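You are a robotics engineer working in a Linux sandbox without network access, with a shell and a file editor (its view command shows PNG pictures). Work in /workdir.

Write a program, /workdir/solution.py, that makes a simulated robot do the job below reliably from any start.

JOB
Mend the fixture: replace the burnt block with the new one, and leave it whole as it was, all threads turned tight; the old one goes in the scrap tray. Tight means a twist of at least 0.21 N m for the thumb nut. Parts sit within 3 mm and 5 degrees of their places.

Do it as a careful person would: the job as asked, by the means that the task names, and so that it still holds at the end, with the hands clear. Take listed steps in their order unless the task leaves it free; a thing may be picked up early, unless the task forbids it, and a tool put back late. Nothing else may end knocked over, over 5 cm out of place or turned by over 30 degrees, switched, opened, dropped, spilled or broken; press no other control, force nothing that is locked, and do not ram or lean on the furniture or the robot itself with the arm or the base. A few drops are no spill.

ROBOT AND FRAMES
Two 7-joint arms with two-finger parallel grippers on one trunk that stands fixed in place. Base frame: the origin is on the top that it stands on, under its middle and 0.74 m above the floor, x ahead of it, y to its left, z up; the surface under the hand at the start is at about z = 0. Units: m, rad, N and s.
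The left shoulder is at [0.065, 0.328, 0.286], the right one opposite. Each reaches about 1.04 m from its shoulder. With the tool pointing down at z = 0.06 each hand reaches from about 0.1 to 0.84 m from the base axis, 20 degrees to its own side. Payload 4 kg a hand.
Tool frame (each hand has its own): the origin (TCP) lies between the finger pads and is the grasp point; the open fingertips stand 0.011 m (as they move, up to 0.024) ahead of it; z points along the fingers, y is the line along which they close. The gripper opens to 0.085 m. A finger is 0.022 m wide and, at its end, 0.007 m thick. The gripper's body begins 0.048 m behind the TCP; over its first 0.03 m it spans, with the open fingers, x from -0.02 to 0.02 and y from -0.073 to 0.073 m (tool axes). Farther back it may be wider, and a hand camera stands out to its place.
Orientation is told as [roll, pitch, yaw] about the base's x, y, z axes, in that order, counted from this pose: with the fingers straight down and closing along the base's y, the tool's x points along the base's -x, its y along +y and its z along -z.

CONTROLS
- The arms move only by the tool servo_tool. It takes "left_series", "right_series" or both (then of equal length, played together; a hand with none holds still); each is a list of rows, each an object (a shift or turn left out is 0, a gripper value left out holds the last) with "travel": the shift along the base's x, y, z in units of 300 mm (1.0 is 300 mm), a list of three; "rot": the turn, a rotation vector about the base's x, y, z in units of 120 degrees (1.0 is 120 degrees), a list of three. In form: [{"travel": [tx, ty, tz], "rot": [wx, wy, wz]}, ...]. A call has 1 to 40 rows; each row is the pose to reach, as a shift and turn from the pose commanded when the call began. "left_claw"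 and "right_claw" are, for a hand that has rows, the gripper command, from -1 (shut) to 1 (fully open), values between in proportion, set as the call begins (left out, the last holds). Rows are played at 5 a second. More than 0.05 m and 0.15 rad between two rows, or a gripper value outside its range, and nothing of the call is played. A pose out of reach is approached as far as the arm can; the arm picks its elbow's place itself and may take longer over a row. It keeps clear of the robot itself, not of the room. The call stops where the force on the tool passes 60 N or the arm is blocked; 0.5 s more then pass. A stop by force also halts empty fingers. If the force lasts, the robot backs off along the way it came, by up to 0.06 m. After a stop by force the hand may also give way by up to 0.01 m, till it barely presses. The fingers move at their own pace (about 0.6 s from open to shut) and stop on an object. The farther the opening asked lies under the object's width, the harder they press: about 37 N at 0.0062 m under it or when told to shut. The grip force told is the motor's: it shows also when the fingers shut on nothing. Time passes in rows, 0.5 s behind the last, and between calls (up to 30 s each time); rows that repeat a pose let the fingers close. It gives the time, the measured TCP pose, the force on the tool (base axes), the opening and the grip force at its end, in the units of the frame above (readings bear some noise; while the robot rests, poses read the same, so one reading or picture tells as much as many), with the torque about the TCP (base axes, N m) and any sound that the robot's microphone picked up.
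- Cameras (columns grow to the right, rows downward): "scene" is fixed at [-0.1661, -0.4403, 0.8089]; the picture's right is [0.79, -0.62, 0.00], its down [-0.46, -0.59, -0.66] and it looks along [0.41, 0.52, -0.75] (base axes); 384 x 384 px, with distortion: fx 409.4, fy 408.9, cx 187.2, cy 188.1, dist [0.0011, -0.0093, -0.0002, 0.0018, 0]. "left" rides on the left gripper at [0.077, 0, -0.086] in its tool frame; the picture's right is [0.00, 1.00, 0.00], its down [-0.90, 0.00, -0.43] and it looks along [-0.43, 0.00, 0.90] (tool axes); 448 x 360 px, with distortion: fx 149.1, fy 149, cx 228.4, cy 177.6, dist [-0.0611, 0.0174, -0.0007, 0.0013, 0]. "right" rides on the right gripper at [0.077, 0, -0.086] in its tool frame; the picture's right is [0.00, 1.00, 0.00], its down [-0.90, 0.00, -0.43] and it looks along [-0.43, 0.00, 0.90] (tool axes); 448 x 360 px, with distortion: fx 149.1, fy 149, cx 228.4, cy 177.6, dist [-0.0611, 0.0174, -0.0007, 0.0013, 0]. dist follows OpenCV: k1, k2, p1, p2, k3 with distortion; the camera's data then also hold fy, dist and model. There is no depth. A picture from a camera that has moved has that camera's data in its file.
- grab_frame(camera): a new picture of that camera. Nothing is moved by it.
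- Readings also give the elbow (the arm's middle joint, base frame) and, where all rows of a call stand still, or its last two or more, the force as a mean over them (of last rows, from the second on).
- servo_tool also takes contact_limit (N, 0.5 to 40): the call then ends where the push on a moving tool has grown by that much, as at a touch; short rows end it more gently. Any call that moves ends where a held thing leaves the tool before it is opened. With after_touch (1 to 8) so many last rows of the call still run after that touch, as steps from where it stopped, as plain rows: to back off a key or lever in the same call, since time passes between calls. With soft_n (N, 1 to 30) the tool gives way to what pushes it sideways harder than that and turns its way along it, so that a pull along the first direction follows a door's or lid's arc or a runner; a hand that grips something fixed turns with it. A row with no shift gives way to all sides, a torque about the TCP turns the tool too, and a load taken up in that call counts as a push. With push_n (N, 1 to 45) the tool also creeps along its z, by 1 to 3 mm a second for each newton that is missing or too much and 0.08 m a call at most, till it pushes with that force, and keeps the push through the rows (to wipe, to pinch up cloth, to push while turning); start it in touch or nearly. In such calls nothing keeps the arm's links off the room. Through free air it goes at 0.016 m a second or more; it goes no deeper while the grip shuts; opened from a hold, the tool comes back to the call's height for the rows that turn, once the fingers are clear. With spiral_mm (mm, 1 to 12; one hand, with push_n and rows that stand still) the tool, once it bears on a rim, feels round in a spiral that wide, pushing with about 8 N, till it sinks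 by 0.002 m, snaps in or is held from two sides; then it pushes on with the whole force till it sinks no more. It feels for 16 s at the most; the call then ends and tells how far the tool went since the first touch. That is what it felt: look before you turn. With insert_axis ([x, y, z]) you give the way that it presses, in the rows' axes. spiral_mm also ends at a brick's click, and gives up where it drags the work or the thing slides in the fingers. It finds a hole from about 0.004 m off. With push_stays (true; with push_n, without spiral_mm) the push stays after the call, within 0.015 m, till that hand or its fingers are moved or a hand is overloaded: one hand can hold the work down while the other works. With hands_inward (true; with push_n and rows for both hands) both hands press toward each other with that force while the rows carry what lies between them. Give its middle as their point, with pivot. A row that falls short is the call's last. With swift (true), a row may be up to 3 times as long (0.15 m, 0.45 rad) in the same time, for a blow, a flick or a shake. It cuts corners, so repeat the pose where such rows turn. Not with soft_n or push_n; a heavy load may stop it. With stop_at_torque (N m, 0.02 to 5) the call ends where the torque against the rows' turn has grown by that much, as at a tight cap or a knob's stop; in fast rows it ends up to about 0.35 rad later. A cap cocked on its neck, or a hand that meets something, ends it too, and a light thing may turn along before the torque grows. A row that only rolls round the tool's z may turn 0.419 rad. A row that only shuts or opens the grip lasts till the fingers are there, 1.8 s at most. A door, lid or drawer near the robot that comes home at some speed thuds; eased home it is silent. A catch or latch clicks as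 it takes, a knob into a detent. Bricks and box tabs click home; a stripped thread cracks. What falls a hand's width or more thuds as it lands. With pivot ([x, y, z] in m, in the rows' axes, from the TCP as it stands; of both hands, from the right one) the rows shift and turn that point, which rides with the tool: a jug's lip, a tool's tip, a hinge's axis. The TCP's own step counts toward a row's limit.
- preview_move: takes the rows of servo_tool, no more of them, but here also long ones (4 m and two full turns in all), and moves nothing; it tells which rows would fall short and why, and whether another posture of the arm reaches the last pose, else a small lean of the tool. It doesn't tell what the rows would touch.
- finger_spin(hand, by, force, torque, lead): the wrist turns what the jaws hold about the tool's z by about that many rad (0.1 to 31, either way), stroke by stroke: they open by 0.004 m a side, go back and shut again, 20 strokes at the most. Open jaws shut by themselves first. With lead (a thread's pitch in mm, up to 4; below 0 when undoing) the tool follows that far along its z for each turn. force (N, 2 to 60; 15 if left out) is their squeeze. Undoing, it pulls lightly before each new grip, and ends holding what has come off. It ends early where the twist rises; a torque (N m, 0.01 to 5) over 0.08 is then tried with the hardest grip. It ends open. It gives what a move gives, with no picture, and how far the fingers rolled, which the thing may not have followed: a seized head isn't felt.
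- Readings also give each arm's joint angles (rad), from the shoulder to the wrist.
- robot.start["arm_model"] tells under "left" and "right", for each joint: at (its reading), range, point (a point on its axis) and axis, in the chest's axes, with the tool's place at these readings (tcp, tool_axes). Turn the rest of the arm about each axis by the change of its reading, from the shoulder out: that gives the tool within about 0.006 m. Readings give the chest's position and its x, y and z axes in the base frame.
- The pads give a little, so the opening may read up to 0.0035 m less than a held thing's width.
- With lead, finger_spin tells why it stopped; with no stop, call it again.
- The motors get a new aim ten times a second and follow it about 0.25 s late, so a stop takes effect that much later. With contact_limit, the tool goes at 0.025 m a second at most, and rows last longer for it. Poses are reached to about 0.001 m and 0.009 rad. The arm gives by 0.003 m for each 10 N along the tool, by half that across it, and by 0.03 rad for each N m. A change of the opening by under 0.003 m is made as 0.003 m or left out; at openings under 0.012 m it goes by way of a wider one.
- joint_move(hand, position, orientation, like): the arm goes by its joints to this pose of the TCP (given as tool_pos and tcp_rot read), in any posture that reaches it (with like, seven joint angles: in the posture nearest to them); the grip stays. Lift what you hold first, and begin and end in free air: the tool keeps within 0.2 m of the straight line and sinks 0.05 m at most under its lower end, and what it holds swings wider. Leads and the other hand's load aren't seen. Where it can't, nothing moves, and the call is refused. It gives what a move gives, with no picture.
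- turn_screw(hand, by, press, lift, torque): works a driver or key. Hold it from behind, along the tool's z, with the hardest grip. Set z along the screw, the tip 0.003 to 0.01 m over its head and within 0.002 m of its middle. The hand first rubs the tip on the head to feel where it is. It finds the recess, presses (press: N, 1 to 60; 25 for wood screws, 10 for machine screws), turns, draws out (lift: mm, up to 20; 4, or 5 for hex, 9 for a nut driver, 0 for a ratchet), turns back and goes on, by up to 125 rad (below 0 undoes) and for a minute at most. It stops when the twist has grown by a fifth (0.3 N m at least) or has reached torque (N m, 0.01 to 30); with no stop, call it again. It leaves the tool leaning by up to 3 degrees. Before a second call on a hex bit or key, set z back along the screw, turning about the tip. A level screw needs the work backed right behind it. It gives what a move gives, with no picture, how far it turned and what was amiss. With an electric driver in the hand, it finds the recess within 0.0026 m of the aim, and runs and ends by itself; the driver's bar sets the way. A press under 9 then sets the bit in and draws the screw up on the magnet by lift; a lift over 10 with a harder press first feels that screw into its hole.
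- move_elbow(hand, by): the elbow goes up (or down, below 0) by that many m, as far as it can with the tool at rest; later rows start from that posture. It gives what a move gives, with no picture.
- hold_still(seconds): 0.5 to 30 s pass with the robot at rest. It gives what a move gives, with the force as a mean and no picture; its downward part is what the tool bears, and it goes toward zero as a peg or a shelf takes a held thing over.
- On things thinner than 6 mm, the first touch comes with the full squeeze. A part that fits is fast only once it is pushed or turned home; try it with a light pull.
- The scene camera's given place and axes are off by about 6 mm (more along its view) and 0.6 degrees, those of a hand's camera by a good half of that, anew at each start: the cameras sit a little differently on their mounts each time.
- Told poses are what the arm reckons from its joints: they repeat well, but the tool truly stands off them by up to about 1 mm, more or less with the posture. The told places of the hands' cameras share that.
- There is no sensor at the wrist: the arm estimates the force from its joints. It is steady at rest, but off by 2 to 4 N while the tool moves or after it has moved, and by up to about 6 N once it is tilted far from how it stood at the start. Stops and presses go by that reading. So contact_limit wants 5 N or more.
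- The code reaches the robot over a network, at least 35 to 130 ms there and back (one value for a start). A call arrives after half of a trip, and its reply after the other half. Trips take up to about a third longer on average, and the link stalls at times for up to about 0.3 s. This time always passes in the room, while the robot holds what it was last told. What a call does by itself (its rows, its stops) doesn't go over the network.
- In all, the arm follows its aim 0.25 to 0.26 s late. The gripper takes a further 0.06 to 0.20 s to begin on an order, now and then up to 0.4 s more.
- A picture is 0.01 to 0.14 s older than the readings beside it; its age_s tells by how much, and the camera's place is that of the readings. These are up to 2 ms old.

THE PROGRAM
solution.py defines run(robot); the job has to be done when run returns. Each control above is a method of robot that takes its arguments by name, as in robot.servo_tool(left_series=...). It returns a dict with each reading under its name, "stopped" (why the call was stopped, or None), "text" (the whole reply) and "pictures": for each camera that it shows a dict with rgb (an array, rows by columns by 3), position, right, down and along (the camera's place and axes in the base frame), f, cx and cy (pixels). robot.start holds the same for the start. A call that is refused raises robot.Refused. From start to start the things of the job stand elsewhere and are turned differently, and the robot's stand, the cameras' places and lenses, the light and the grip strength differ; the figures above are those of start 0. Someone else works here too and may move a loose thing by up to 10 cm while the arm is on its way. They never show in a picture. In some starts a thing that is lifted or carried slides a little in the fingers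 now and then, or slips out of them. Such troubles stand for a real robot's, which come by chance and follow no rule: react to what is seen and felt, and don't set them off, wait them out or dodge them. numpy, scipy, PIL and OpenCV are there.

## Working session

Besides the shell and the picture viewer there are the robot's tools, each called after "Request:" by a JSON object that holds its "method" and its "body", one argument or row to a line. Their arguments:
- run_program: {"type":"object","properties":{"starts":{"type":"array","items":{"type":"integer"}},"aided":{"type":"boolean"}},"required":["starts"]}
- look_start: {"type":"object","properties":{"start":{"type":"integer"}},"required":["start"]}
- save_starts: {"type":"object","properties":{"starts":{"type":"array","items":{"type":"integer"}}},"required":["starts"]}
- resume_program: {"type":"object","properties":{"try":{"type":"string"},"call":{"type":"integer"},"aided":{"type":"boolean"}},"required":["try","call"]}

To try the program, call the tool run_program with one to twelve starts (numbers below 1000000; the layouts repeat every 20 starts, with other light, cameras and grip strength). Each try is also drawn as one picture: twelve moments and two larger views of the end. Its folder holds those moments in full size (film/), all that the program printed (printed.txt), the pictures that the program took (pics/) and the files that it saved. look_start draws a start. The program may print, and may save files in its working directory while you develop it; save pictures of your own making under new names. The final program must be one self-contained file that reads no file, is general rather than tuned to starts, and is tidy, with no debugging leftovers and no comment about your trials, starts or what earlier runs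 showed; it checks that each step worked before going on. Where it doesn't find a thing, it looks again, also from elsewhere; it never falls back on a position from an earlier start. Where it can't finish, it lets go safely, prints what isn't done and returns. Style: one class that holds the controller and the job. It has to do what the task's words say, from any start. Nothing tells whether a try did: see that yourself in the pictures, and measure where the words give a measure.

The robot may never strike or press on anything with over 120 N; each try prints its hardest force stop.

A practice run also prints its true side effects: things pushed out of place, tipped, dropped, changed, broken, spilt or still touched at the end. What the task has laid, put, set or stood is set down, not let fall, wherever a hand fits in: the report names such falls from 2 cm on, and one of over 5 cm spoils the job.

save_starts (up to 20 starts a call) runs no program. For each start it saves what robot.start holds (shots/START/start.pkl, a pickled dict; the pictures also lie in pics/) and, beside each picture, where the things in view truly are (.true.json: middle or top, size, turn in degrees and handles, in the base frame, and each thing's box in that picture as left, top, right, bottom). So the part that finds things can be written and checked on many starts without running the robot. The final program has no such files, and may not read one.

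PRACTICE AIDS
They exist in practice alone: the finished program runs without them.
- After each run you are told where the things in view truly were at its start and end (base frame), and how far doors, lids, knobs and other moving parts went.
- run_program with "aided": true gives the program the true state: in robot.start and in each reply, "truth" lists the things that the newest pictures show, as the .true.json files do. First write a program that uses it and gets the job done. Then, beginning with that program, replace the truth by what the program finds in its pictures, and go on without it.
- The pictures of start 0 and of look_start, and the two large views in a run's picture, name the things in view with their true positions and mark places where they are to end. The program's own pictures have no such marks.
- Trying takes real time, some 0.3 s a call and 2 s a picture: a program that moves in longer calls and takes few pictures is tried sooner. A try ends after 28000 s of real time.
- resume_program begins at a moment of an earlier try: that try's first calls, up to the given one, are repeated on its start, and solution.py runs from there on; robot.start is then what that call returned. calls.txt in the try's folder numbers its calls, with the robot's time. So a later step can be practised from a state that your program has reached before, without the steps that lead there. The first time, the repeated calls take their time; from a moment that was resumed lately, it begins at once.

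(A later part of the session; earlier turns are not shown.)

```bash
cd /workdir; sed -n 930,1380p src/mend.py
```

```text
        best = (-np.inf, None)
        for yaw in np.arange(36) * np.pi / 36:
            local = np.abs(offsets @ frame(turn=(0, 0, yaw))[:2, :2])
            outside = (local - BASE_SIZE / 2).max(-1)
            inner, rim = outside < 0, (outside > 0) & (outside < 0.02)
            nuts = np.linalg.norm(local - (STUDS[1], 0), axis=-1) < 0.014
            score = sum(cv2.filter2D(layer, -1, (mask / mask.sum()).astype(np.float32))
                        for layer, mask in ((mat, rim), (-mat - red, inner), (brass * 0.5, nuts)))
            if score.max() > best[0]:
                best = (score.max(), frame((*MAP.reshape(-1, 2)[score.argmax()], 0), (0, 0, yaw)))
        return best[1]

    def measure_fixture(self, guess):
        """Fits the fixture's place and the camera's seat on the hand together, to views from all round."""
        whole = BASE + [solid for part in self.stack[1:] for solid in shifted(part.kind.solids, part.seat)]
        views = []
        rounds = ([(0, OVERVIEW_HEIGHT, 0)], [(0, 0.2, twist) for twist in (0, 2.2, -2.2)],
                  [(STUDS[0], TRAVEL_HEIGHT, twist) for twist in (-2.1, 0, 2.1)]
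                  + [(STUDS[1], TRAVEL_HEIGHT, twist) for twist in (2.1, 0, -2.1)])
        for search, vantages in zip((9, 7, 0), rounds):
            for along, z, twist in vantages:
                place = self.off_posts(apply(guess, (along, 0, z)))
                if self.travel(np.r_[place, self.neutral_yaw(place) + twist, 0, 0]):
                    views.append(self.look())
            x, support = fit_edges(views, whole, lambda v: guess @ frame((v[0], v[1], 0), (0, 0, v[2])),
                                   [0.01, 0.01, 0.1] + [0.004] * 3 + [0.008] * 3, search,
                                   camera_of=lambda v, view: view.told @ self.camera_error @ frame(v[3:6], v[6:]))
            if support.mean() < GOOD_FIT:
                self.camera_error = np.eye(4)
                return False
            guess = guess @ frame((x[0], x[1], 0), (0, 0, x[2]))
            self.camera_error = self.camera_error @ frame(x[3:6], x[6:])
        self.fixture = guess
        for part in self.stack:
            part.pose = self.seat_of(part)
        for view in views:
            self.note_mat(view)
        return True

    def survey_table(self):
        """Maps the free mat from above, and finds the tray and the new block on it."""
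        views = [self.overview(number) for number in range(3)]
        for part in (self.tray, self.new):
            self.search(part, self.fixture[:3, 3], views[:2])

    def overview(self, number):
        """Looks down from high up, from another place for each number."""
        x, y, twist = ((0.24, -0.1, 0), (0.3, 0.08, -0.6), (0.4, 0.1, 0.6), (0.3, 0.0, 2.2),
                       (0.24, -0.2, -2.0))[number % 5]
        place = (x, y * SIDES[self.hand], OVERVIEW_HEIGHT)
        self.travel(np.r_[place, self.neutral_yaw(place) + twist * SIDES[self.hand], 0, 0])
        return self.look()

    def find(self, part):
        """Looks at the part's last known place, and searches for it if it is not there."""
        place = middle(part.kind, part.pose)
        self.go_to_see(place, 0)
        view = self.look()
        if not self.confirm(part, view):
            self.search(part, place, [view])
        elif (part.misses or part.state == 'lost') and not self.is_seated(part):
            self.examine(part, middle(part.kind, part.pose), part.misses % 2)

    def search(self, part, near, views):
        """Examines the likeliest patches of the part's colour; then looks over the table anew, and farther."""
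        for number in range(6):
            within = np.inf if part.pose is None else 0.2 + 0.08 * number
            places = self.patches(part, near, within, views or [self.overview(number - 1)])
            if any(self.examine(part, place, number) for place in places[:2 + number // 2]):
                return
            views = []
        raise RuntimeError(f'the {part.name} is not to be seen')

    def examine(self, part, place, number):
        """Looks at the place from three sides; tells whether the part is there. Later rounds ask less."""
        views = [self.look() for turn in (0, 1.6, -3.2) if self.go_to_see(place, turn * (-1) ** number)]
        fit = self.detect(part, views, place) if len(views) > 1 else None
        if fit and fit.score > part.kind.sure - 0.03 * number:
            part.pose = righted(part.kind, fit.pose)
            return True
        return False

    def go_to_see(self, place, turn):
        """Brings the camera over the place; with a turn, it looks from another side."""
        self.rise()
        if not turn and np.linalg.norm(self.aim[:2] - place[:2]) < 0.03 and self.aim[2] < 0.2 \
                and np.linalg.norm(self.aim[4:]) < 0.3:
            return True
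        shifts = [(0, 0)] + [far * direction(k * np.pi / 4) for far in (0.06, 0.12) for k in range(8)]
        options, obstacles = [], self.obstacles()
        for k, shift, z in product(range(-3, 5), shifts, (TRAVEL_HEIGHT, 0.2, 0.26)):
            pose = np.r_[place[:2] + shift, z, self.yaw_at(place) + turn + k * np.pi / 4, 0, 0]
            x, y, depth = apply(np.linalg.inv(tool_frame(pose) @ self.brackets[self.hand]), place)
            if abs(x) < 0.7 * depth and -0.6 * depth < y < 0.08 * depth and crowding(pose, 0.04, obstacles) < 0.1:
                options.append((0.3 * abs(k) * bool(turn) + 5 * np.hypot(*shift) + 8 * z, pose, 0.04))
        try:
            return self.travel(self.choose(options, 'look')[0])
        except RuntimeError:
            return False

    def things(self, without=()):
        """Solids and frames of all that is known to be there."""
        parts = [p for p in (*self.stack, self.new, self.tray)
                 if p.pose is not None and not any(p is other for other in without)]
        return [(BASE, self.fixture)] + [(p.kind.solids, self.held_pose() if p is self.held else p.pose)
                                         for p in parts]

    def fit_part(self, part, views, guess, spread, search, axes=np.eye(4)):
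        """Fits the part from a guess, within a spread of shifts and turns in these axes.

        The fit's score tells how well edges and colour agree, its weight how much of the pictures it explains.
        """
        kind, others = part.kind, self.things([part])
        pivot = axes.copy()
        pivot[:3, 3] = middle(kind, guess)
        local = np.linalg.inv(pivot) @ guess
        with_sides = kind is SLEEVE or kind is not TRAY and len(views) > 1 or guess[2, 2] < 0.9
        x, support = fit_edges(views, kind.solids, lambda v: pivot @ frame(v[:3], v[3:]) @ local, spread, search,
                               others, with_sides)
        pose = pivot @ frame(x[:3], x[3:]) @ local
        above = [hull for hull in hulls_of(others) if hull[:, 2].min() > middle(kind, pose)[2]]
        shows_pad = kind is BAR and pose[2, 2] < -0.5
        body, colour = hulls_of([(kind.solids, pose)])[int(shows_pad)], 'red' if shows_pad else kind.colour
        areas = np.array([silhouette(view, [body]) * view.open * (1 - silhouette(view, above)) for view in views])
        coloured = (areas * [view.colours[colour] for view in views]).sum() / (areas.sum() + 10)
        likely = ramp(coloured, 0.08, 0.3) * (span(kind, pose)[0] > -0.004)
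        return Record(pose=pose, score=likely * support.mean(), weight=likely * (support - 0.2).sum())

    def seats_near(self, part, pose):
        """The frames that the part can have on its studs or in its seat, if this one is over them."""
        if part is self.tray or np.linalg.norm((pose - self.seat_of(part))[:2, 3]) > 0.012:
            return []
        heights = (part.seat[2], *(THREAD_START,) * (part.kind is NUT), *part.kind.catches)
        return [self.seat_of(part, z) for z in heights]

    def confirm(self, part, view):
        """Tells whether the view shows the part as it was last known, on its studs, or the other side up."""
        kind, seats, best = part.kind, self.seats_near(part, part.pose), 0
        other_side_up = settled(kind, overturned(kind, part.pose), span(kind, part.pose)[0])
        for guess in (part.pose, *(seats or [other_side_up] * (kind is NUT))):
            fit = self.fit_part(part, [view], guess, AT_REST, 1 if seats else 4)
            is_near = np.linalg.norm((fit.pose - guess)[:3, 3]) < (0.0025 if seats else 0.012)
            if is_near and fit.score > GOOD_FIT and fit.score * fit.weight > 1.3 * best:
                part.pose, best = fit.pose, fit.score * fit.weight
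        return best > 0

    def detect(self, part, views, place):
        """The best fit of the part near the place, of all the ways that it can lie."""
        def side_up(fit):
            return tuple(np.round(0.72 * fit.pose[2, :3]))

        def weight(fit):
            corners = apply(fit.pose, np.concatenate([solid.corners for solid in kind.solids]))
            is_borne = (corners[:, 2] - near_heights[cells(corners)]).min() < 0.012
            return fit.weight * is_borne

        kind, rng = part.kind, np.random.default_rng(0)
        rewards, ground = [self.reward(part, view) for view in views], self.ground(part, 0.01)
        near_heights = cv2.dilate(self.heights([part]), brush(int(kind.size[0] / CELL)))
        turns = [frame(turn=(0, 0, quarters * np.pi / 2)) @ frame(turn=rest)
                 for rest in kind.rests for quarters in range(2 if rest in (UPRIGHT, OVERTURNED) else 4)]
        guesses = [frame(place - middle(kind, turned)) @ turned for turned in turns]
        guesses += [cover(views, rewards, ground, kind, guess) for guess in guesses]
        fits = [self.fit_part(part, views, settled(kind, guess, 0), AT_REST, 3) for guess in guesses]
        for _ in range(4):
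            fits += [self.fit_part(part, views, guess, ANYHOW, 2) for guess in guesses]
            fits = [max(alike, key=weight) for _, alike in groupby(sorted(fits, key=side_up), key=side_up)]
            fits = sorted(fits, key=weight, reverse=True)[:3]
            guesses = [jogged(kind, fit.pose, *rng.normal(size=(2, 3)) * [[0.003], [0.2]]) for fit in fits * 3]
            guesses += [settled(kind, fit.pose, span(kind, fit.pose)[0]) for fit in fits]
            guesses += [overturned(kind, fits[0].pose)]
        resting = [self.fit_part(part, views, guess, AT_REST, 2) for fit in fits
                   for guess in self.seats_near(part, fit.pose) + [settled(kind, fit.pose, z) for z in FLOORS]
                   if abs(middle(kind, guess)[2] - middle(kind, fit.pose)[2]) < 0.006]
        return max([fit for fit in resting if weight(fit) > 0.85 * weight(fits[0])] or fits, key=weight)

    def reward(self, part, view):
        """Above 0 where the view has a small patch of the part's colour that nothing known explains."""
        rivals = ('brass',) if part.kind.colour in ('brass', 'brown') else ('pale', 'red', 'pale and red')
        unlike = [other for other in (*self.stack, self.new, self.tray) if other.kind.colour not in rivals]
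        known = silhouette(view, hulls_of(self.things([part, *unlike]))[1:])
        coloured = view.colours[part.kind.colour]
        reward = (2 * coloured - 1 - cv2.blur(coloured, (61, 61))) * (1 - cv2.dilate(known, brush(3))) * view.open
        return cv2.GaussianBlur(reward, (0, 0), 1)

    def ground(self, part, margin):
        """A map of where the part can lie: on mat that has been seen, on known things, or this far beside them."""
        heights = self.heights([])
        distances = distance_from((self.mat_seen | (heights > 0)) & (heights < 0.095))
        off_column = np.linalg.norm(MAP - self.shoulder()[:2], axis=-1) > 0.1
        return (distances < margin + part.kind.size[1] * (part.pose is None)) & off_column & WORK_AREA

    def patches(self, part, near, within, views):
        """Places of the part's colour with an open way from the fixture, the clearest and nearest first."""
        def has_open_way(place):
            way = np.linspace(self.fixture[:2, 3], place, int(np.linalg.norm(place - self.fixture[:2, 3]) / CELL))
            blocked = obstacles[cells(way)] * (np.linalg.norm(way - place, axis=1) > width * (part.pose is None))
            return blocked.sum() * CELL < 0.05

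        level, width, obstacles = 0.02, part.kind.size[1], self.obstacles()
        seen = np.max([from_above(view, np.maximum(self.reward(part, view), 0), level) for view in views], 0)
        fine, broad = (cv2.GaussianBlur(seen, (0, 0), size * width / CELL) for size in (0.3, 0.9))
        strength = (fine - broad) * self.ground(part, 0.02) * (np.linalg.norm(MAP - near[:2], axis=-1) < within)
        peaks = (strength > 0.08) & (strength == cv2.dilate(strength, brush(int(part.kind.size[0] / CELL) + 8)))
        places = MAP[peaks]
        order = np.argsort(np.linalg.norm(places - near[:2], axis=1) - strength[peaks])
        return [np.r_[place, level] for place in places[order] if has_open_way(place)]

    # ------------------------------------------------------------ room to work in

    def heights(self, without):
        """A map of the heights of all known things, and of the robot's posts."""
        heights = np.zeros(MAP.shape[:2], np.float32)
        posts = (POSTS, np.diag([1, -SIDES[self.hand], 1, 1]))
        for hull in sorted(hulls_of([posts, *self.things(without)]), key=lambda hull: hull[:, 2].max()):
            outline = cv2.convexHull(np.round((hull[:, :2] - MAP_CORNER) / CELL * 16).astype(np.int32))
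            cv2.fillConvexPoly(heights, outline, float(hull[:, 2].max()), shift=4)
        return heights

    def obstacles(self):
        """A map of what is neither mat nor known, and too broad to be a lead; it may be tall."""
        known = distance_from(self.heights([self.held]) > 0) < 0.025
        return cv2.morphologyEx((~self.mat_seen & ~known).astype(np.uint8), cv2.MORPH_OPEN, brush(13))

    def free_spots(self, part):
        """Spots of bare mat near the fixture that leave room for the hand: cost, place and the tool's yaws."""
        heights = self.heights([part])
        used = ~self.mat_seen | (heights > 0)
        for hull in self.taken_spots:
            used[cells(hull)] = True
        bare, room = distance_from(used), distance_from(self.obstacles())
        places = MAP[::4, ::4].reshape(-1, 2)
        reach = np.linalg.norm(places - self.shoulder()[:2], axis=1)
        places = places[(reach > 0.28) & (reach < 0.6) & (places[:, 0] > 0)]
        way = np.min([room[cells(places + share * (self.fixture[:2, 3] - places))] for share in (0, 0.25, 0.5)], 0)
        common = (np.linalg.norm(places - self.fixture[:2, 3], axis=1) + 6 * np.maximum(0, 0.11 - room[cells(places)])
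                  + 6 * np.maximum(0, 0.07 - way) + 6 * np.linalg.norm(self.off_posts(places, 0.05) - places, axis=1)
                  + 6 * np.maximum(0, 0.09 - distance_from(heights > 0.04)[cells(places)]))
        length, width = part.kind.size[:2]
        for along in heading(self.fixture[:, 0]) + np.arange(1 if length < 0.1 else 4) * np.pi / 4:
            ends = [places + k * direction(along) * (length - width) / 2 for k in np.linspace(-1, 1, 5)]
            margin = np.min([bare[cells(end)] for end in ends], 0) - width / 2
            costs = np.where(margin > 0.012, common + 12 * np.maximum(0, 0.035 - margin), np.inf)
            yaws = self.yaw_for(part, along) + np.arange(0, 2 * np.pi, np.pi / 4 if length < 0.1 else np.pi)
            for _ in range(6):
                if np.isfinite(costs.min()):
                    spot = places[costs.argmin()]
                    yield 4 * costs.min(), spot, yaws
                    costs[np.linalg.norm(places - spot, axis=1) < 0.03] = np.inf

    def spot_is_free(self, part, pose):
        """Looks whether the mat is still bare where the held part is to lie."""
        view = self.look()
        footprint = np.zeros(MAP.shape[:2], np.uint8)
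        corners = np.concatenate(hulls_of([(part.kind.solids, pose)]))
        cv2.fillConvexPoly(footprint, cv2.convexHull(np.stack(cells(corners)[::-1], 1).astype(np.int32)), 1)
        shown = view.open * (1 - cv2.dilate(silhouette(view, hulls_of(self.things())), brush(15)))
        covered = (from_above(view, shown * (1 - view.colours['mat']), 0) > 0.7) & (distance_from(footprint) < 0.008)
        if covered.sum() > 6:
            self.taken_spots.append(MAP[covered | (footprint > 0)])
        return covered.sum() <= 6

    def off_posts(self, places, spare=0.0):
        """Moves places or poses away from the robot's posts till the hand can turn freely there."""
        places = np.array(places, float)
        for (x, y), radius in ROUND_POSTS:
            away = places[..., :2] - (x, -y * SIDES[self.hand])
            places[..., :2] += away * np.maximum(0, (radius + spare) / np.linalg.norm(away, axis=-1)[..., None] - 1)
        return places

    def choose(self, options, purpose, target=None):
        """Of (cost, pose, width in the fingers), the best at which the hand is clear and that the arm reaches."""
        heights, obstacles = self.heights([target, self.held]), self.obstacles()
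        round_studs = np.maximum(heights, cv2.dilate(heights * (np.abs(heights - 0.065) < 0.03), brush(27)))
        room, ranked = distance_from(obstacles), []
        for cost, pose, width in options:
            wrist, lean = apply(tool_frame(pose), (0, 0, -WRIST_BEHIND_TCP)), np.hypot(*pose[4:])
            twist = wrap(pose[3] - self.neutral_yaw(pose))
            pose[3] = self.neutral_yaw(pose) + twist
            if (abs(twist) < WRIST_SWING + 0.1 - 0.9 * lean and self.suits_arm(pose[:3], wrist)
                    and is_clear(pose, width, round_studs if lean > 0.3 else heights)):
                effort = 0.1 * abs(twist) + 0.1 * abs(pose[3] - self.aim[3])
                risk = 20 * crowding(pose, width, obstacles) + 50 * lean * max(0, 0.1 - room[cells(wrist)])
                ranked.append((cost + effort + risk, pose, width))
        for _, pose, width in sorted(ranked, key=lambda option: option[0])[:30]:
            if self.can_reach(pose):
                return pose, width
        raise RuntimeError(f'there is no room to {purpose}')

    # ------------------------------------------------------------ the arm

    @property
    def aim(self):
        """The pose that the hand in use was last told to take."""
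        return self.aims[self.hand]

    @aim.setter
    def aim(self, pose):
        self.aims[self.hand] = np.array(pose, float)

    def shoulder(self):
        return SHOULDER * (1, SIDES[self.hand], 1)

    def neutral_yaw(self, place):
        """The tool's yaw at this place with the wrist in the middle of its range."""
        return heading(place[:2] - self.shoulder()[:2]) - np.pi

    def yaw_at(self, place):
        """The tool's yaw at this place with the wrist as it is."""
        return self.neutral_yaw(place) + self.aim[3] - self.neutral_yaw(self.aim)

    def suits_arm(self, tcp, wrist):
        """Tells whether the arm has the wrist in easy reach, and bent enough that it cannot flip over."""
        arm, hand = wrist - self.shoulder(), tcp - wrist
        reach = np.linalg.norm(arm)
        if not 0.25 < reach < 0.73:
            return False
        forearm = np.arccos(-arm[2] / reach) - np.arccos((FOREARM ** 2 + reach ** 2 - UPPER_ARM ** 2)
                                                         / (2 * FOREARM * reach))
        return forearm - np.arctan2(hand[:2] @ direction(heading(arm)), -hand[2]) > 0.08

    def gap(self):
        return self.reading[self.hand + '_finger_gap']

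    def measured(self):
        turn = Rotation.from_euler('xyz', self.reading[self.hand + '_tcp_rot']).as_rotvec()
        pose = tool_pose(frame(self.reading[self.hand + '_tool_pos'], turn) @ tool_frame(np.zeros(6)))
        wound = self.neutral_yaw(pose) + self.wrist_angle()
        pose[3] = wound + wrap(pose[3] - wound)
        return pose

    def wrist_angle(self):
        return -SIDES[self.hand] * self.reading[self.hand + '_joint angles'][6]

    def regain_posture(self):
        """A far lean can leave the arm twisted, so that the wrist runs out of turn; this sets it right, high up."""
        self.rise()
        self.move(self.off_posts(np.r_[self.aim[:4], 0, 0]) if np.hypot(*self.aim[4:]) > 0.01 else self.aim)
        if abs(self.aim[3] - self.neutral_yaw(self.aim) - self.wrist_angle()) > 1.3:
            pose, angles = self.good_posture
            self.travel(pose)
            with suppress(self.robot.Refused):
                self.reading = self.robot.joint_move(hand=self.hand, position=pose[:3].tolist(),
                                                     orientation=[0, 0, float(wrap(pose[3]))], like=list(angles))
            self.aim = self.measured()

    def lag(self):
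        """How far the tool stands above its aim, as it does when it bears on something."""
        return self.measured()[2] - self.aim[2]

    def rows(self, poses):
        start, rows, last = tool_frame(self.aim)[:3, :3], [], np.zeros(3)
        for pose in poses:
            turn = Rotation.from_matrix(tool_frame(pose)[:3, :3] @ start.T).as_rotvec()
            axis = turn if np.linalg.norm(turn) > 1e-6 else last
            full_turn = axis * 2 * np.pi / max(np.linalg.norm(axis), 1e-9)
            last = min((turn + k * full_turn for k in (0, -1, 1)), key=lambda v: np.linalg.norm(v - last))
            rows.append({'travel': ((pose[:3] - self.aim[:3]) / 0.3).tolist(),
                         'rot': (last / np.radians(120)).tolist()})
        return {self.hand + '_series': rows}

    def route(self, pose):
        """Waypoints from here to over the pose, clear of the fixture and round the robot's posts."""
        start, over = (at_height(end, max(end[2], TRAVEL_HEIGHT)) for end in (self.aim, pose))
        way = np.linspace(start, over, 5)
        way[1:, 2] = way[:, 2].max()
        return [start, *self.off_posts(way), way[-1], over] if np.abs(over - start).max() > 0.02 else [start, over]

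    def can_reach(self, pose):
        return 'every row is in reach' in self.robot.preview_move(**self.rows([*self.route(pose), pose]))['text']

    def play(self, poses, gap=None, guard=None):
        """Runs the tool through the poses; tells whether it got to the last with what it held."""
        order, held = self.rows(poses), self.held
        if gap is not None:
            order[self.hand + '_claw'] = float(np.clip(gap / 0.085 * 2 - 1, -1, 1))
        if guard:
            order['contact_limit'] = guard
        self.reading = self.robot.servo_tool(**order)
        arrived = not self.reading['stopped'] and 'out of reach' not in self.reading['text']
        self.aim = poses[-1] if arrived else self.measured()
        if held and self.gap() < held.width - 0.005:
            self.note_loss(held)
        return arrived and self.held is held

    def move(self, *goals, gap=None, step=0.045, guard=None):
        """Moves the tool straight from goal to goal; tells whether it got to the last."""
        path = []
        for start, goal in zip((self.aim, *goals), goals):
            shift, turn = np.linalg.norm((goal - start)[:3]), abs(goal[3] - start[3])
            only_rolls = shift < 0.004 and np.abs(np.r_[(goal - start)[:2], goal[4:], start[4:]]).max() < 1e-6
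            turn = turn / 0.4 if only_rolls else (turn + np.linalg.norm((goal - start)[4:])) / 0.14
            path += list(np.linspace(start, goal, int(np.ceil(max(shift / step, turn) - 1e-5)) + 1)[1:])
        if not path:
            return gap is None or self.play([self.aim], gap)
        pieces = np.array_split(path, len(path) // 39 + 1)
        return all(self.play([*piece, piece[-1]], gap, guard) for piece in pieces)

    def rise(self):
        if self.aim[2] < TRAVEL_HEIGHT - 0.002:
            self.move(at_height(self.aim, TRAVEL_HEIGHT), step=0.03)

    def travel(self, pose, gap=None):
        """Goes to stand over the pose, and makes up for what the arm has lost on the way."""
        self.rise()
        route = self.route(pose)
        if not self.move(*route, gap=gap):
            return False
        error = self.measured() - self.aim
        if np.abs(error[:3]).max() > 0.0012:
            self.aim += 0.75 * error
        return self.move(route[-1])

    def settle(self, pose):
        """Goes to the pose and takes out what the arm falls short by."""
        self.move(pose, step=0.006, guard=8)
        self.aim = self.measured()
        self.move(pose)

    def lower(self, pose, step=0.003):
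        """Lowers the tool gently to this pose; tells whether it got there without bearing on anything."""
        held = self.held
        for _ in range(4):
            if self.move(pose, step=step, guard=8):
                return self.lag() < PRESS / 2
            if self.held is not held:
                return False
            self.move(at_height(self.aim, self.aim[2] - 0.0024))
            if self.lag() > 0.0012 or np.hypot(*(self.measured() - self.aim)[4:]) > 0.015:
                return False
        return False

    def open_to(self, gap):
        self.play([self.aim], gap)

    def close_on(self, width, squeeze=0.0075):
        """Shuts the fingers; tells whether they stopped on something this wide."""
        self.play([self.aim], width - squeeze)
        return width - min(squeeze - 0.001, 0.005) < self.gap() < width + 0.004


def run(robot):
    Mender(robot).run()
```

```bash
cd /workdir; diff dev/mend_030.py src/mend.py; cat dev/x_slip.py; cat dev/ev.sh dev/mv.sh
```

```text
6a7
> from contextlib import suppress
154c155
< WRIST_BEHIND_TCP = 0.31
---
> UPPER_ARM, FOREARM, WRIST_BEHIND_TCP = 0.421, 0.314, 0.31
520a522,523
>             elif part.misses % 3 == 2:
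>                 self.make_room(part)
522a526,532
>     def make_room(self, part):
>         """Lays aside one of the parts that lie on the mat close to this one."""
>         for other in (*self.stack, self.new):
>             is_close = np.linalg.norm((other.pose - part.pose)[:2, 3]) < 0.04 + part.kind.size[0] / 2
>             if other is not part and is_close and other.pose[2, 3] < 0.003 and self.pick(other):
>                 return self.lay_aside(other)
> 
564c574,575
<         if part.state != 'set down':
---
>         """Tells whether the part lies in the tray. One that fell in is set down anew, if the hand gets at it."""
>         if part.state != 'set down' and part.misses < 6:
586c597,600
<         pose, width = self.choose(self.grasps(part), f'grip the {part.name}', part)
---
>         try:
>             pose, width = self.choose(self.grasps(part), f'grip the {part.name}', part)
>         except RuntimeError:
>             return False
597c611
<             if np.linalg.norm(shift) > 0.012 or abs(part.pose[2, 2] - planned[2, 2]) > 0.2:
---
>             if np.linalg.norm(shift) > 0.012 or part.pose[:3, 2] @ planned[:3, 2] < 0.9:
662c676
<         self.held = None
---
>         part.state, self.held = 'lost', None
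744c758
<                 self.move(np.r_[apply(tool_frame(self.aim), (0, 0, -0.035)), self.aim[3:]], step=0.008)
---
>                 self.move(np.r_[apply(tool_frame(self.aim), (0, 0, -0.035)), self.aim[3:]], step=0.008, guard=8)
975a990,991
>         elif (part.misses or part.state == 'lost') and not self.is_seated(part):
>             self.examine(part, middle(part.kind, part.pose), part.misses % 2)
978c994
<         """Looks from three sides at the likeliest patches of the part's colour; then looks over the table anew."""
---
>         """Examines the likeliest patches of the part's colour; then looks over the table anew, and farther."""
981,986c997,999
<             for place in self.patches(part, near, within, views or [self.overview(number - 1)])[:2 + number // 2]:
<                 views = [self.look() for turn in (0, 1.6, -3.2) if self.go_to_see(place, turn * (-1) ** number)]
<                 fit = self.detect(part, views, place) if len(views) > 1 else None
<                 if fit and fit.score > part.kind.sure - 0.03 * number:
<                     part.pose = righted(part.kind, fit.pose)
<                     return
---
>             places = self.patches(part, near, within, views or [self.overview(number - 1)])
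>             if any(self.examine(part, place, number) for place in places[:2 + number // 2]):
>                 return
989a1003,1011
>     def examine(self, part, place, number):
>         """Looks at the place from three sides; tells whether the part is there. Later rounds ask less."""
>         views = [self.look() for turn in (0, 1.6, -3.2) if self.go_to_see(place, turn * (-1) ** number)]
>         fit = self.detect(part, views, place) if len(views) > 1 else None
>         if fit and fit.score > part.kind.sure - 0.03 * number:
>             part.pose = righted(part.kind, fit.pose)
>             return True
>         return False
> 
1044,1046c1066,1069
<         """Tells whether the view shows the part where it was last known, or else lined up with its seat."""
<         seats = self.seats_near(part, part.pose)
<         for guess in (part.pose, *seats):
---
>         """Tells whether the view shows the part as it was last known, on its studs, or the other side up."""
>         kind, seats, best = part.kind, self.seats_near(part, part.pose), 0
>         other_side_up = settled(kind, overturned(kind, part.pose), span(kind, part.pose)[0])
>         for guess in (part.pose, *(seats or [other_side_up] * (kind is NUT))):
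1048,1051c1071,1074
<             if fit.score > GOOD_FIT and np.linalg.norm((fit.pose - guess)[:3, 3]) < (0.0025 if seats else 0.012):
<                 part.pose = fit.pose
<                 return True
<         return False
---
>             is_near = np.linalg.norm((fit.pose - guess)[:3, 3]) < (0.0025 if seats else 0.012)
>             if is_near and fit.score > GOOD_FIT and fit.score * fit.weight > 1.3 * best:
>                 part.pose, best = fit.pose, fit.score * fit.weight
>         return best > 0
1181c1204
<         ranked = []
---
>         room, ranked = distance_from(obstacles), []
1183c1206
<             tool, lean = tool_frame(pose), np.hypot(*pose[4:])
---
>             wrist, lean = apply(tool_frame(pose), (0, 0, -WRIST_BEHIND_TCP)), np.hypot(*pose[4:])
1186,1187c1209
<             reach = np.linalg.norm(apply(tool, (0, 0, -WRIST_BEHIND_TCP)) - self.shoulder())
<             if (abs(twist) < WRIST_SWING + 0.1 - 0.9 * lean and 0.25 < reach < 0.73
---
>             if (abs(twist) < WRIST_SWING + 0.1 - 0.9 * lean and self.suits_arm(pose[:3], wrist)
1189,1191c1211,1213
<                 outward = -tool[:2, 2] @ direction(self.neutral_yaw(pose))
<                 effort = 0.1 * abs(twist) + 0.1 * abs(pose[3] - self.aim[3]) + 3 * max(0, outward - 0.45)
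<                 ranked.append((cost + effort + 20 * crowding(pose, width, obstacles), pose, width))
---
>                 effort = 0.1 * abs(twist) + 0.1 * abs(pose[3] - self.aim[3])
>                 risk = 20 * crowding(pose, width, obstacles) + 50 * lean * max(0, 0.1 - room[cells(wrist)])
>                 ranked.append((cost + effort + risk, pose, width))
1218a1241,1250
>     def suits_arm(self, tcp, wrist):
>         """Tells whether the arm has the wrist in easy reach, and bent enough that it cannot flip over."""
>         arm, hand = wrist - self.shoulder(), tcp - wrist
>         reach = np.linalg.norm(arm)
>         if not 0.25 < reach < 0.73:
>             return False
>         forearm = np.arccos(-arm[2] / reach) - np.arccos((FOREARM ** 2 + reach ** 2 - UPPER_ARM ** 2)
>                                                          / (2 * FOREARM * reach))
>         return forearm - np.arctan2(hand[:2] @ direction(heading(arm)), -hand[2]) > 0.08
> 
1239,1240c1271,1273
<             self.reading = self.robot.joint_move(hand=self.hand, position=pose[:3].tolist(),
<                                                  orientation=[0, 0, float(wrap(pose[3]))], like=list(angles))
---
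>             with suppress(self.robot.Refused):
>                 self.reading = self.robot.joint_move(hand=self.hand, position=pose[:3].tolist(),
>                                                      orientation=[0, 0, float(wrap(pose[3]))], like=list(angles))

# ---- experiment: let go of some parts on the way, to exercise the recovery
class Slip(Dev):
    def run(self):
        self.rng = np.random.default_rng(int(self.reading['right_tool_pos'][0] * 1e5) + int(self.robot.start['pictures']['scene']['f'] * 100) + 7)
        self.when = set(self.rng.choice(14, 3, replace=False).tolist()); self.carry = -1; self.armed = False
        super().run()
    def bring(self, *a):
        self.carry += 1; self.armed = self.carry in self.when
        return super().bring(*a)
    def travel(self, pose, gap=None):
        if self.held and self.armed:
            self.armed = False; share = self.rng.uniform(0, 1); p = self.held
            route = self.route(pose); way = route[int(share * (len(route) - 1))]
            self.move(*route[:int(share * (len(route) - 1)) + 1])
            self.open_to(p.width + 0.008); self.open_to(p.width - 0.0075)
            self.say('SLIP', p.name, 'at', f1(self.aim[:3]))
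        return super().travel(pose, gap)
Dev = Slip
#!/bin/bash
# events without the moves
grep -v "^ *[0-9.]* *\. " /workdir/runs/$1/out.txt | grep -v "LOOK\|> find\|> set_down\|> spot_is" | sed 's/  */ /g' | cut -c1-${2:-130}
#!/bin/bash
# moves between two times
awk -v a=$2 -v b=$3 '$1>=a && $1<=b' /workdir/runs/$1/out.txt | sed 's/  */ /g; s/ el [0-9.]*//; s/stopped in row \([0-9]*\) ([a-z]* hand): /r\1 /; s/ -*0.00 -*0.00\]/]/' | cut -c1-${4:-150}
```

```bash
cd /workdir; dev/ev.sh 031_start46 170 | awk '$1>=860' | head -90
```

```text
 860.7 > bed 
 865.9 fit sleeve 0.87 at [205.0 190.8 36.0] moved [0.3 0.6 0.0] E [0.0 -0.2 0.0] yaw 0.0 tilt 0/0
 865.9 fit sleeve 0.89 at [204.8 190.8 36.0] moved [0.1 0.6 0.0] E [-0.2 -0.2 0.0] yaw -0.0 tilt 0/0
 865.9 fit sleeve 0.25 at [205.4 194.5 88.5] moved [0.7 4.3 0.0] E [0.4 3.5 52.5] yaw -0.0 tilt 0/0
 865.9 fit sleeve 0.26 at [203.1 189.7 76.0] moved [-1.7 -0.5 -0.0] E [-1.9 -1.3 40.0] yaw -0.0 tilt 0/0
 865.9 > put_on bridge bar
 868.7 fit bridge bar 0.85 at [205.8 -73.6 0.1] moved [0.2 0.2 0.0] E [-0.2 0.4 0.1] yaw 0.2 tilt 0/0
 868.7 > pick bridge bar
 868.7 > grasp bridge bar
 873.4 fit bridge bar 0.87 at [205.8 -73.7 0.2] moved [0.0 -0.1 0.1] E [-0.2 0.3 0.2] yaw 0.1 tilt 0/0
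 883.3 > mount bridge bar
 886.7 > sits_true bridge bar
 886.7 fit bridge bar 0.80 at [204.3 130.7 98.7] moved [-0.1 0.0 0.0] E [-0.7 0.7 -0.2] yaw 0.1 tilt 0/0
 889.2 > sink bridge bar
 890.8 > sink bridge bar
 892.6 > bed 
 896.2 fit bridge bar 0.85 at [205.0 130.1 54.1] moved [0.4 -0.1 0.1] E [0.0 0.1 0.1] yaw -0.4 tilt 0/0
 896.2 fit bridge bar 0.85 at [205.0 130.1 54.1] moved [0.4 -0.1 0.1] E [0.0 0.1 0.1] yaw -0.4 tilt 0/0
 896.2 fit bridge bar 0.31 at [205.0 130.5 76.5] moved [0.3 0.3 -0.0] E [-0.0 0.5 22.5] yaw 1.1 tilt 0/0
 896.2 fit bridge bar 0.77 at [204.8 130.3 64.0] moved [0.2 0.1 -0.0] E [-0.2 0.3 10.0] yaw -0.4 tilt 0/0
 896.2 > put_on thumb nut
 898.2 fit thumb nut 0.26 at [199.5 -31.7 0.0] moved [-0.8 8.1 -0.0] E [8.5 -4.7 -6.5] yaw 0.0 tilt 0/90
 898.2 fit thumb nut 0.38 at [192.5 -28.6 15.0] moved [-7.8 11.2 -0.0] E [1.5 -1.6 -6.5] yaw 0.0 tilt 0/90
 898.2 > search thumb nut
 898.2 > examine thumb nut
 905.6 DETECT thumb nut 0.54 place [190.0 -27.5 20.0] at [191.6 -28.8 16.1] up [-0.72 -0.68 0.11] E [-1.0 -3.3 2.4] yaw 0.0 tilt 83/90
 905.6 < examine FALSE
 905.6 > overview 
 913.7 > examine thumb nut
 922.1 DETECT thumb nut 0.51 place [187.5 -27.5 20.0] at [190.4 -26.2 15.1] up [-0.77 -0.64 0.00] E [-2.3 -0.7 1.1] yaw -0.0 tilt 90/90
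 922.1 < examine FALSE
 922.1 > overview 
 930.0 > examine thumb nut
 938.5 DETECT thumb nut 0.59 place [190.0 -27.5 20.0] at [190.9 -26.8 15.2] up [-0.75 -0.66 -0.00] E [-1.7 -1.3 1.2] yaw -0.0 tilt 90/90
 938.5 > pick thumb nut
 938.5 > grasp thumb nut
 948.4 fit thumb nut 0.40 at [197.0 -21.0 15.1] moved [0.4 0.9 -0.0] E [-1.6 -0.1 1.1] yaw -0.0 tilt 90/90
 948.4 fit thumb nut 0.47 at [181.5 -32.9 15.1] moved [-0.4 1.8 -0.0] E [-1.8 0.1 1.1] yaw 0.0 tilt 90/90
 948.4 < grasp FALSE
 948.4 < pick FALSE
 949.9 fit thumb nut 0.45 at [197.1 -22.1 15.2] moved [0.5 -0.2 -0.0] E [-1.3 -1.4 1.2] yaw -0.0 tilt 90/90
 949.9 fit thumb nut 0.50 at [179.8 -31.4 15.2] moved [-2.1 3.3 -0.0] E [-3.2 1.2 1.2] yaw 0.0 tilt 90/90
 949.9 > search thumb nut
 949.9 > examine thumb nut
 957.2 DETECT thumb nut 0.62 place [187.5 -27.5 20.0] at [190.9 -26.6 15.2] up [-0.79 -0.62 -0.00] E [-1.9 -1.0 1.2] yaw 0.0 tilt 90/90
 957.2 > pick thumb nut
 957.2 > grasp thumb nut
 966.2 fit thumb nut 0.47 at [197.6 -21.5 15.1] moved [0.8 0.5 -0.0] E [-1.1 -0.5 1.1] yaw -0.0 tilt 90/90
 966.2 fit thumb nut 0.50 at [181.9 -33.4 15.1] moved [0.5 0.6 -0.0] E [-1.4 -0.3 1.1] yaw -0.0 tilt 90/90
 966.2 < grasp FALSE
 966.2 < pick FALSE
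 966.2 > make_room thumb nut
 967.7 fit thumb nut 0.47 at [196.9 -22.0 15.2] moved [0.2 0.0 -0.0] E [-1.6 -1.1 1.2] yaw 0.0 tilt 90/90
 967.7 fit thumb nut 0.51 at [180.5 -32.4 15.2] moved [-0.9 1.6 -0.0] E [-2.6 0.3 1.2] yaw 0.0 tilt 90/90
 967.7 > search thumb nut
 967.7 > examine thumb nut
 975.2 DETECT thumb nut 0.59 place [187.5 -27.5 20.0] at [190.9 -27.1 15.2] up [-0.75 -0.66 0.00] E [-1.8 -1.6 1.2] yaw -0.0 tilt 90/90
 975.2 > pick thumb nut
 975.2 > grasp thumb nut
 984.8 fit thumb nut 0.46 at [197.8 -21.6 15.1] moved [1.2 0.6 -0.0] E [-0.5 -1.1 1.1] yaw -0.0 tilt 90/90
 984.8 fit thumb nut 0.45 at [183.6 -34.8 15.1] moved [1.8 0.2 -0.0] E [-0.1 -1.4 1.1] yaw -0.0 tilt 90/90
 984.8 < grasp FALSE
 984.8 < pick FALSE
 986.3 fit thumb nut 0.44 at [197.3 -22.1 15.1] moved [0.7 0.1 -0.0] E [-1.0 -1.6 1.1] yaw -0.0 tilt 90/90
 986.3 fit thumb nut 0.50 at [180.4 -32.1 15.1] moved [-1.5 2.9 -0.0] E [-2.8 0.7 1.1] yaw 0.0 tilt 90/90
 986.3 > search thumb nut
 986.3 > examine thumb nut
 993.9 DETECT thumb nut 0.63 place [187.5 -27.5 20.0] at [191.0 -26.9 15.1] up [-0.78 -0.62 -0.00] E [-1.8 -1.3 1.1] yaw -0.0 tilt 90/90
 993.9 > pick thumb nut
 993.9 > grasp thumb nut
1004.0 fit thumb nut 0.41 at [197.6 -21.3 15.1] moved [0.8 0.9 -0.0] E [-1.2 -0.2 1.1] yaw 0.0 tilt 90/90
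1004.0 fit thumb nut 0.45 at [182.9 -33.8 15.1] moved [1.3 0.6 -0.0] E [-0.6 -0.5 1.1] yaw -0.0 tilt 90/90
1004.0 < grasp FALSE
1004.0 < pick FALSE
1006.7 fit thumb nut 0.48 at [197.6 -22.4 15.1] moved [0.8 -0.2 -0.0] E [-0.7 -1.8 1.1] yaw 0.0 tilt 90/90
1006.7 fit thumb nut 0.51 at [181.2 -32.8 15.1] moved [-0.4 1.7 -0.0] E [-2.1 0.2 1.1] yaw 0.0 tilt 90/90
1006.7 > search thumb nut
1006.7 > examine thumb nut
1014.1 DETECT thumb nut 0.63 place [190.0 -27.5 20.0] at [191.3 -26.3 15.2] up [-0.76 -0.65 -0.04] E [-1.4 -0.8 1.1] yaw -0.0 tilt 88/90
1014.1 > pick thumb nut
1014.1 > grasp thumb nut
1023.3 fit thumb nut 0.41 at [198.4 -22.0 15.5] moved [1.5 -0.6 -0.0] E [0.3 -1.6 1.1] yaw -0.0 tilt 88/90
1023.3 fit thumb nut 0.46 at [181.5 -34.0 14.9] moved [-0.7 0.1 -0.0] E [-2.2 -0.5 0.9] yaw -0.0 tilt 90/90
1023.3 < grasp FALSE
1023.3 < pick FALSE
1023.3 > make_room thumb nut
1024.8 fit thumb nut 0.45 at [197.5 -21.7 15.5] moved [0.6 -0.3 -0.0] E [-1.0 -0.9 1.1] yaw -0.0 tilt 88/90
1024.8 fit thumb nut 0.55 at [180.5 -32.2 14.9] moved [-1.7 1.9 0.0] E [-2.6 0.5 0.9] yaw 0.0 tilt 90/90
1024.8 > search thumb nut
1024.8 > examine thumb nut
```

```bash
cd /workdir; cat dev/hooks.py; cat dev/off.py; ls runs | tail -14; ls runs/031_start46 | head -20
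```

```text
# ======== development logging (not part of the final program) ========
import pickle, time, copy, traceback
NAMES = {'sleeve': 'white sleeve'}
def f1(a, k=1000, d=1): return '[' + ' '.join(f'{x*k:.{d}f}' for x in np.ravel(a)) + ']'
class Dev(Mender):
    def __init__(self, robot):
        self.out = open('out.txt', 'w'); self.looks = []; self.truth = []; self.t0 = time.time(); self.depth = 0; self.grabs = 0
        super().__init__(robot)
        grab = robot.grab_frame
        class R:
            def __getattr__(s, k): return getattr(robot, k)
            def grab_frame(s, **kw):
                r = grab(**kw); self.grabs += 1; self.truth = r.get('truth') or []; self.pic = r['pictures'][kw['camera']]; return r
            def preview_move(s, **kw):
                r = robot.preview_move(**kw)
                if 'every row is in reach' not in r['text']: self.say('preview', r['text'][:150].replace('\n', ' '))
                return r
            def joint_move(s, **kw):
                r = robot.joint_move(**kw); self.say('JOINT MOVE', f1(r[self.hand + '_joint angles'], 1, 1), self.extra(r)); return r
            def finger_spin(s, **kw):
                r = robot.finger_spin(**kw); self.say('SPIN', r['fingers rolled'], r['stopped'], r[self.hand + '_tool_pos'], self.extra(r)); return r
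        self.robot = R()
    def say(self, *a): print(f"{self.reading['time']:6.1f}", ' ' * self.depth, *a, file=self.out, flush=True)
    def extra(self, r): return [l for l in r['text'].split('\n') if not l.startswith(('left_', 'right_', 'chest', 'time', 'fingers rolled', 'strokes', 'stopped', 'stops so far')) and 'allow a turn' not in l and 'head pan' not in l] or ''
    def play(self, poses, gap=None, guard=None):
        ok = super().play(poses, gap, guard); r, h = self.reading, self.hand
        m = self.measured()
        self.say('.', len(poses), 'to', f1(poses[-1][:3]), f1(poses[-1][3:], 1, 2), 'err', f1(m[:3] - poses[-1][:3]), f1(m[3:] - poses[-1][3:], 1000, 0), 'F', f1(r[h + '_contact_force'], 1, 0), 'gap', f1(self.gap()),
                 'q', f1(r[h + '_joint angles'], 1, 1), 'el', round(r[h + '_elbow'][2], 2), ('STOP ' + str(r['stopped'])) if not ok else '', self.extra(r))
        return ok
    def look(self, camera=None):
        v = super().look()
        parts = [*self.stack, self.new, self.tray]
        self.looks.append(dict(cam=camera or self.hand, pic={k: x for k, x in self.pic.items() if k != 'rgb'}, tool=v.tool, told=v.told, gap=v.gap, n=self.grabs - 1, truth=self.truth, aim=self.aim.copy(), fixture=self.fixture, error=self.camera_error,
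                               parts=[(p.pose, p.grip, p.width, p is self.held) for p in parts], time=self.reading['time'], doing=getattr(self, 'doing', None), mat=np.packbits(self.mat_seen)))
        self.say('LOOK', len(self.looks) - 1)
        return v
    def true_error(self, part, pose):
        ts = [t for t in self.truth if t['name'] == NAMES.get(part.name, part.name) and 'centre' in t]
        if not ts: return 'no truth'
        pts = apply(pose, np.concatenate([s.corners for s in part.kind.solids])); c = (pts.min(0) + pts.max(0)) / 2
        t = min(ts, key=lambda t: np.linalg.norm(c - t['centre']))
        return f"E {f1(c - t['centre'])} yaw {np.degrees(wrap(heading(pose[:, 0]) - np.radians(t['yaw']), np.pi)) * (not part.kind.is_round):.1f} tilt {np.degrees(np.arccos(min(1, abs(pose[2, 2])))):.0f}/{t['tilt']}"
    def fit_part(self, part, views, guess, *a, **k):
        fit = super().fit_part(part, views, guess, *a, **k)
        if not self.batch: self.say('fit', part.name, f'{fit.score:.2f}', 'at', f1(fit.pose[:3, 3]), 'moved', f1((fit.pose - guess)[:3, 3]), self.true_error(part, fit.pose))
        return fit
    batch = False
    def detect(self, part, views, place):
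        self.batch = True
        fit = super().detect(part, views, place)
        self.batch = False
        self.say('DETECT', part.name, f'{fit.score:.2f}', 'place', f1(place), 'at', f1(middle(part.kind, fit.pose)), 'up', f1(fit.pose[:3, 2], 1, 2), self.true_error(part, fit.pose))
        return fit
    def take_hold(self, part, width):
        super().take_hold(part, width)
        if not part.square: self.say('NOT SQUARE', part.name, 'width', width, 'up in tool', f1(part.grip[:3, 2], 1, 2), 'at', f1(part.grip[:3, 3]))
    def measure_fixture(self, guess):
        self.say('guess', f1(guess[:2, 3]), round(np.degrees(heading(guess[:, 0])), 1))
        ok = super().measure_fixture(guess)
        if ok: self.say('FIXTURE', f1(self.fixture[:2, 3]), round(np.degrees(heading(self.fixture[:, 0])), 2), 'cam', f1(self.camera_error[:3, 3]), f1(np.degrees(cv2.Rodrigues(self.camera_error[:3, :3])[0]), 1, 2), self.true_error(self.bar, self.bar.pose))
        return ok
def traced(name):
    inner = getattr(Dev, name)
    def outer(self, *a, **k):
        part = a[0] if a and hasattr(a[0], 'name') else None
        if part is not None: self.doing = (name, [p is part for p in (*self.stack, self.new, self.tray)].index(True))
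        self.say('>', name, part.name if part is not None else ''); self.depth += 1
        try: r = inner(self, *a, **k)
        finally: self.depth -= 1
        if isinstance(r, (bool, np.bool_)) and not r: self.say('<', name, 'FALSE')
        return r
    setattr(Dev, name, outer)
for _n in 'take_off scrap put_on inspect withdraw pick lay_aside lay_in_tray set_down mount sink bed sits_true spot_is_free unscrew screw_on comes_loose find search overview survey_table grasp make_room examine'.split(): traced(_n)
def run(robot):
    d = Dev(robot)
    try: d.run()
    except Exception:
        d.say('CRASH', traceback.format_exc()); print(traceback.format_exc()[-600:])
    d.say('END real', round(time.time() - d.t0))
    pickle.dump(d.looks, open('looks.pkl', 'wb'))
import sys,pickle,glob,time,json; sys.path.insert(0,'/workdir/src')
import mend
from mend import *
np.set_printoptions(precision=2,suppress=True,linewidth=200)
class Run:
    def __init__(s,name):
        s.name=name; s.L=pickle.load(open(f'/workdir/runs/{name}/looks.pkl','rb'))
        fs=sorted(glob.glob(f'/workdir/runs/{name}/pics/*.png'))[3:]; s.files=[fs[l['n']] for l in s.L]
        s.start=int(name.split('start')[1])
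    def state(s,i):
        l=s.L[i]; m=Mender(Record(start=pickle.load(open(f'/workdir/shots/{s.start%20}/start.pkl','rb'))))
        pic=dict(l['pic'],rgb=cv2.imread(s.files[i])[...,::-1].copy())
        v=make_view(pic,l['told'],l['tool'],l['gap'])
        if l['tool'] is not None:
            m.hand=l['cam']; m.aim=l['aim']; place_camera(v,v.told@l['error']); m.brackets[m.hand]=np.linalg.inv(l['tool'])@v.told
        m.fixture=l['fixture']; m.camera_error=l['error']; m.mat_seen=np.unpackbits(l['mat']).reshape(MAP.shape[:2])>0
        m.parts=[*m.stack,m.new,m.tray]
        for p,(pose,grip,width,held) in zip(m.parts,l['parts']):
            p.pose,p.grip,p.width=pose,grip,width
            if held: m.held=p
        return m,v,l
def sheet(ims,cols,out='/tmp/m.png'):
    ims=[np.dstack([i]*3) if i.ndim==2 else i for i in ims]; ims=[np.clip(i,0,255).astype(np.uint8) for i in ims]
    ims=ims+[np.zeros_like(ims[0])]*(-len(ims)%cols)
    cv2.imwrite(out,np.vstack([np.hstack(ims[i:i+cols]) for i in range(0,len(ims),cols)])[...,::-1])
def maps(m):
    im=np.zeros(MAP.shape[:2]+(3,)); im[m.mat_seen]=(0,110,60); im[m.obstacles()>0]=(150,150,150); H=m.heights([m.held]); im[H>0]=np.c_[H[H>0]*2000+70,H[H>0]*0+70,H[H>0]*0+200]
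    for t in m.taken_spots: im[cells(t)]=(255,0,0)
    im[cells((0,0))]=255
    return np.ascontiguousarray(im.transpose(1,0,2)[::-1,::-1])
def overlay(v,items,centre=None,half=60,sc=3):
    pts=[visible_edges(v,s,T,(),True)[1] for s,T in items]
    if centre is None: centre=np.concatenate(pts).mean(0)
    M=np.array([[sc,0,(half-centre[0])*sc],[0,sc,(half-centre[1])*sc]],float)
    out=cv2.warpAffine(np.clip(v.image,0,255).astype(np.uint8),M,(int(2*half*sc),)*2,flags=cv2.INTER_CUBIC)
    for u in pts:
        for q in u@M[:,:2].T+M[:,2]: out[np.clip(int(round(q[1])),0,out.shape[0]-1),np.clip(int(round(q[0])),0,out.shape[1]-1)]=(255,0,255)
    return out
030_start54
030_start57
031_start42
031_start43
031_start45
031_start46
031_start47
031_start49
031_start50
031_start52
031_start55
031_start56
031_start58
031_start59
calls.txt
film
film.png
looks.pkl
out.txt
pics
printed.txt
solution.py
```

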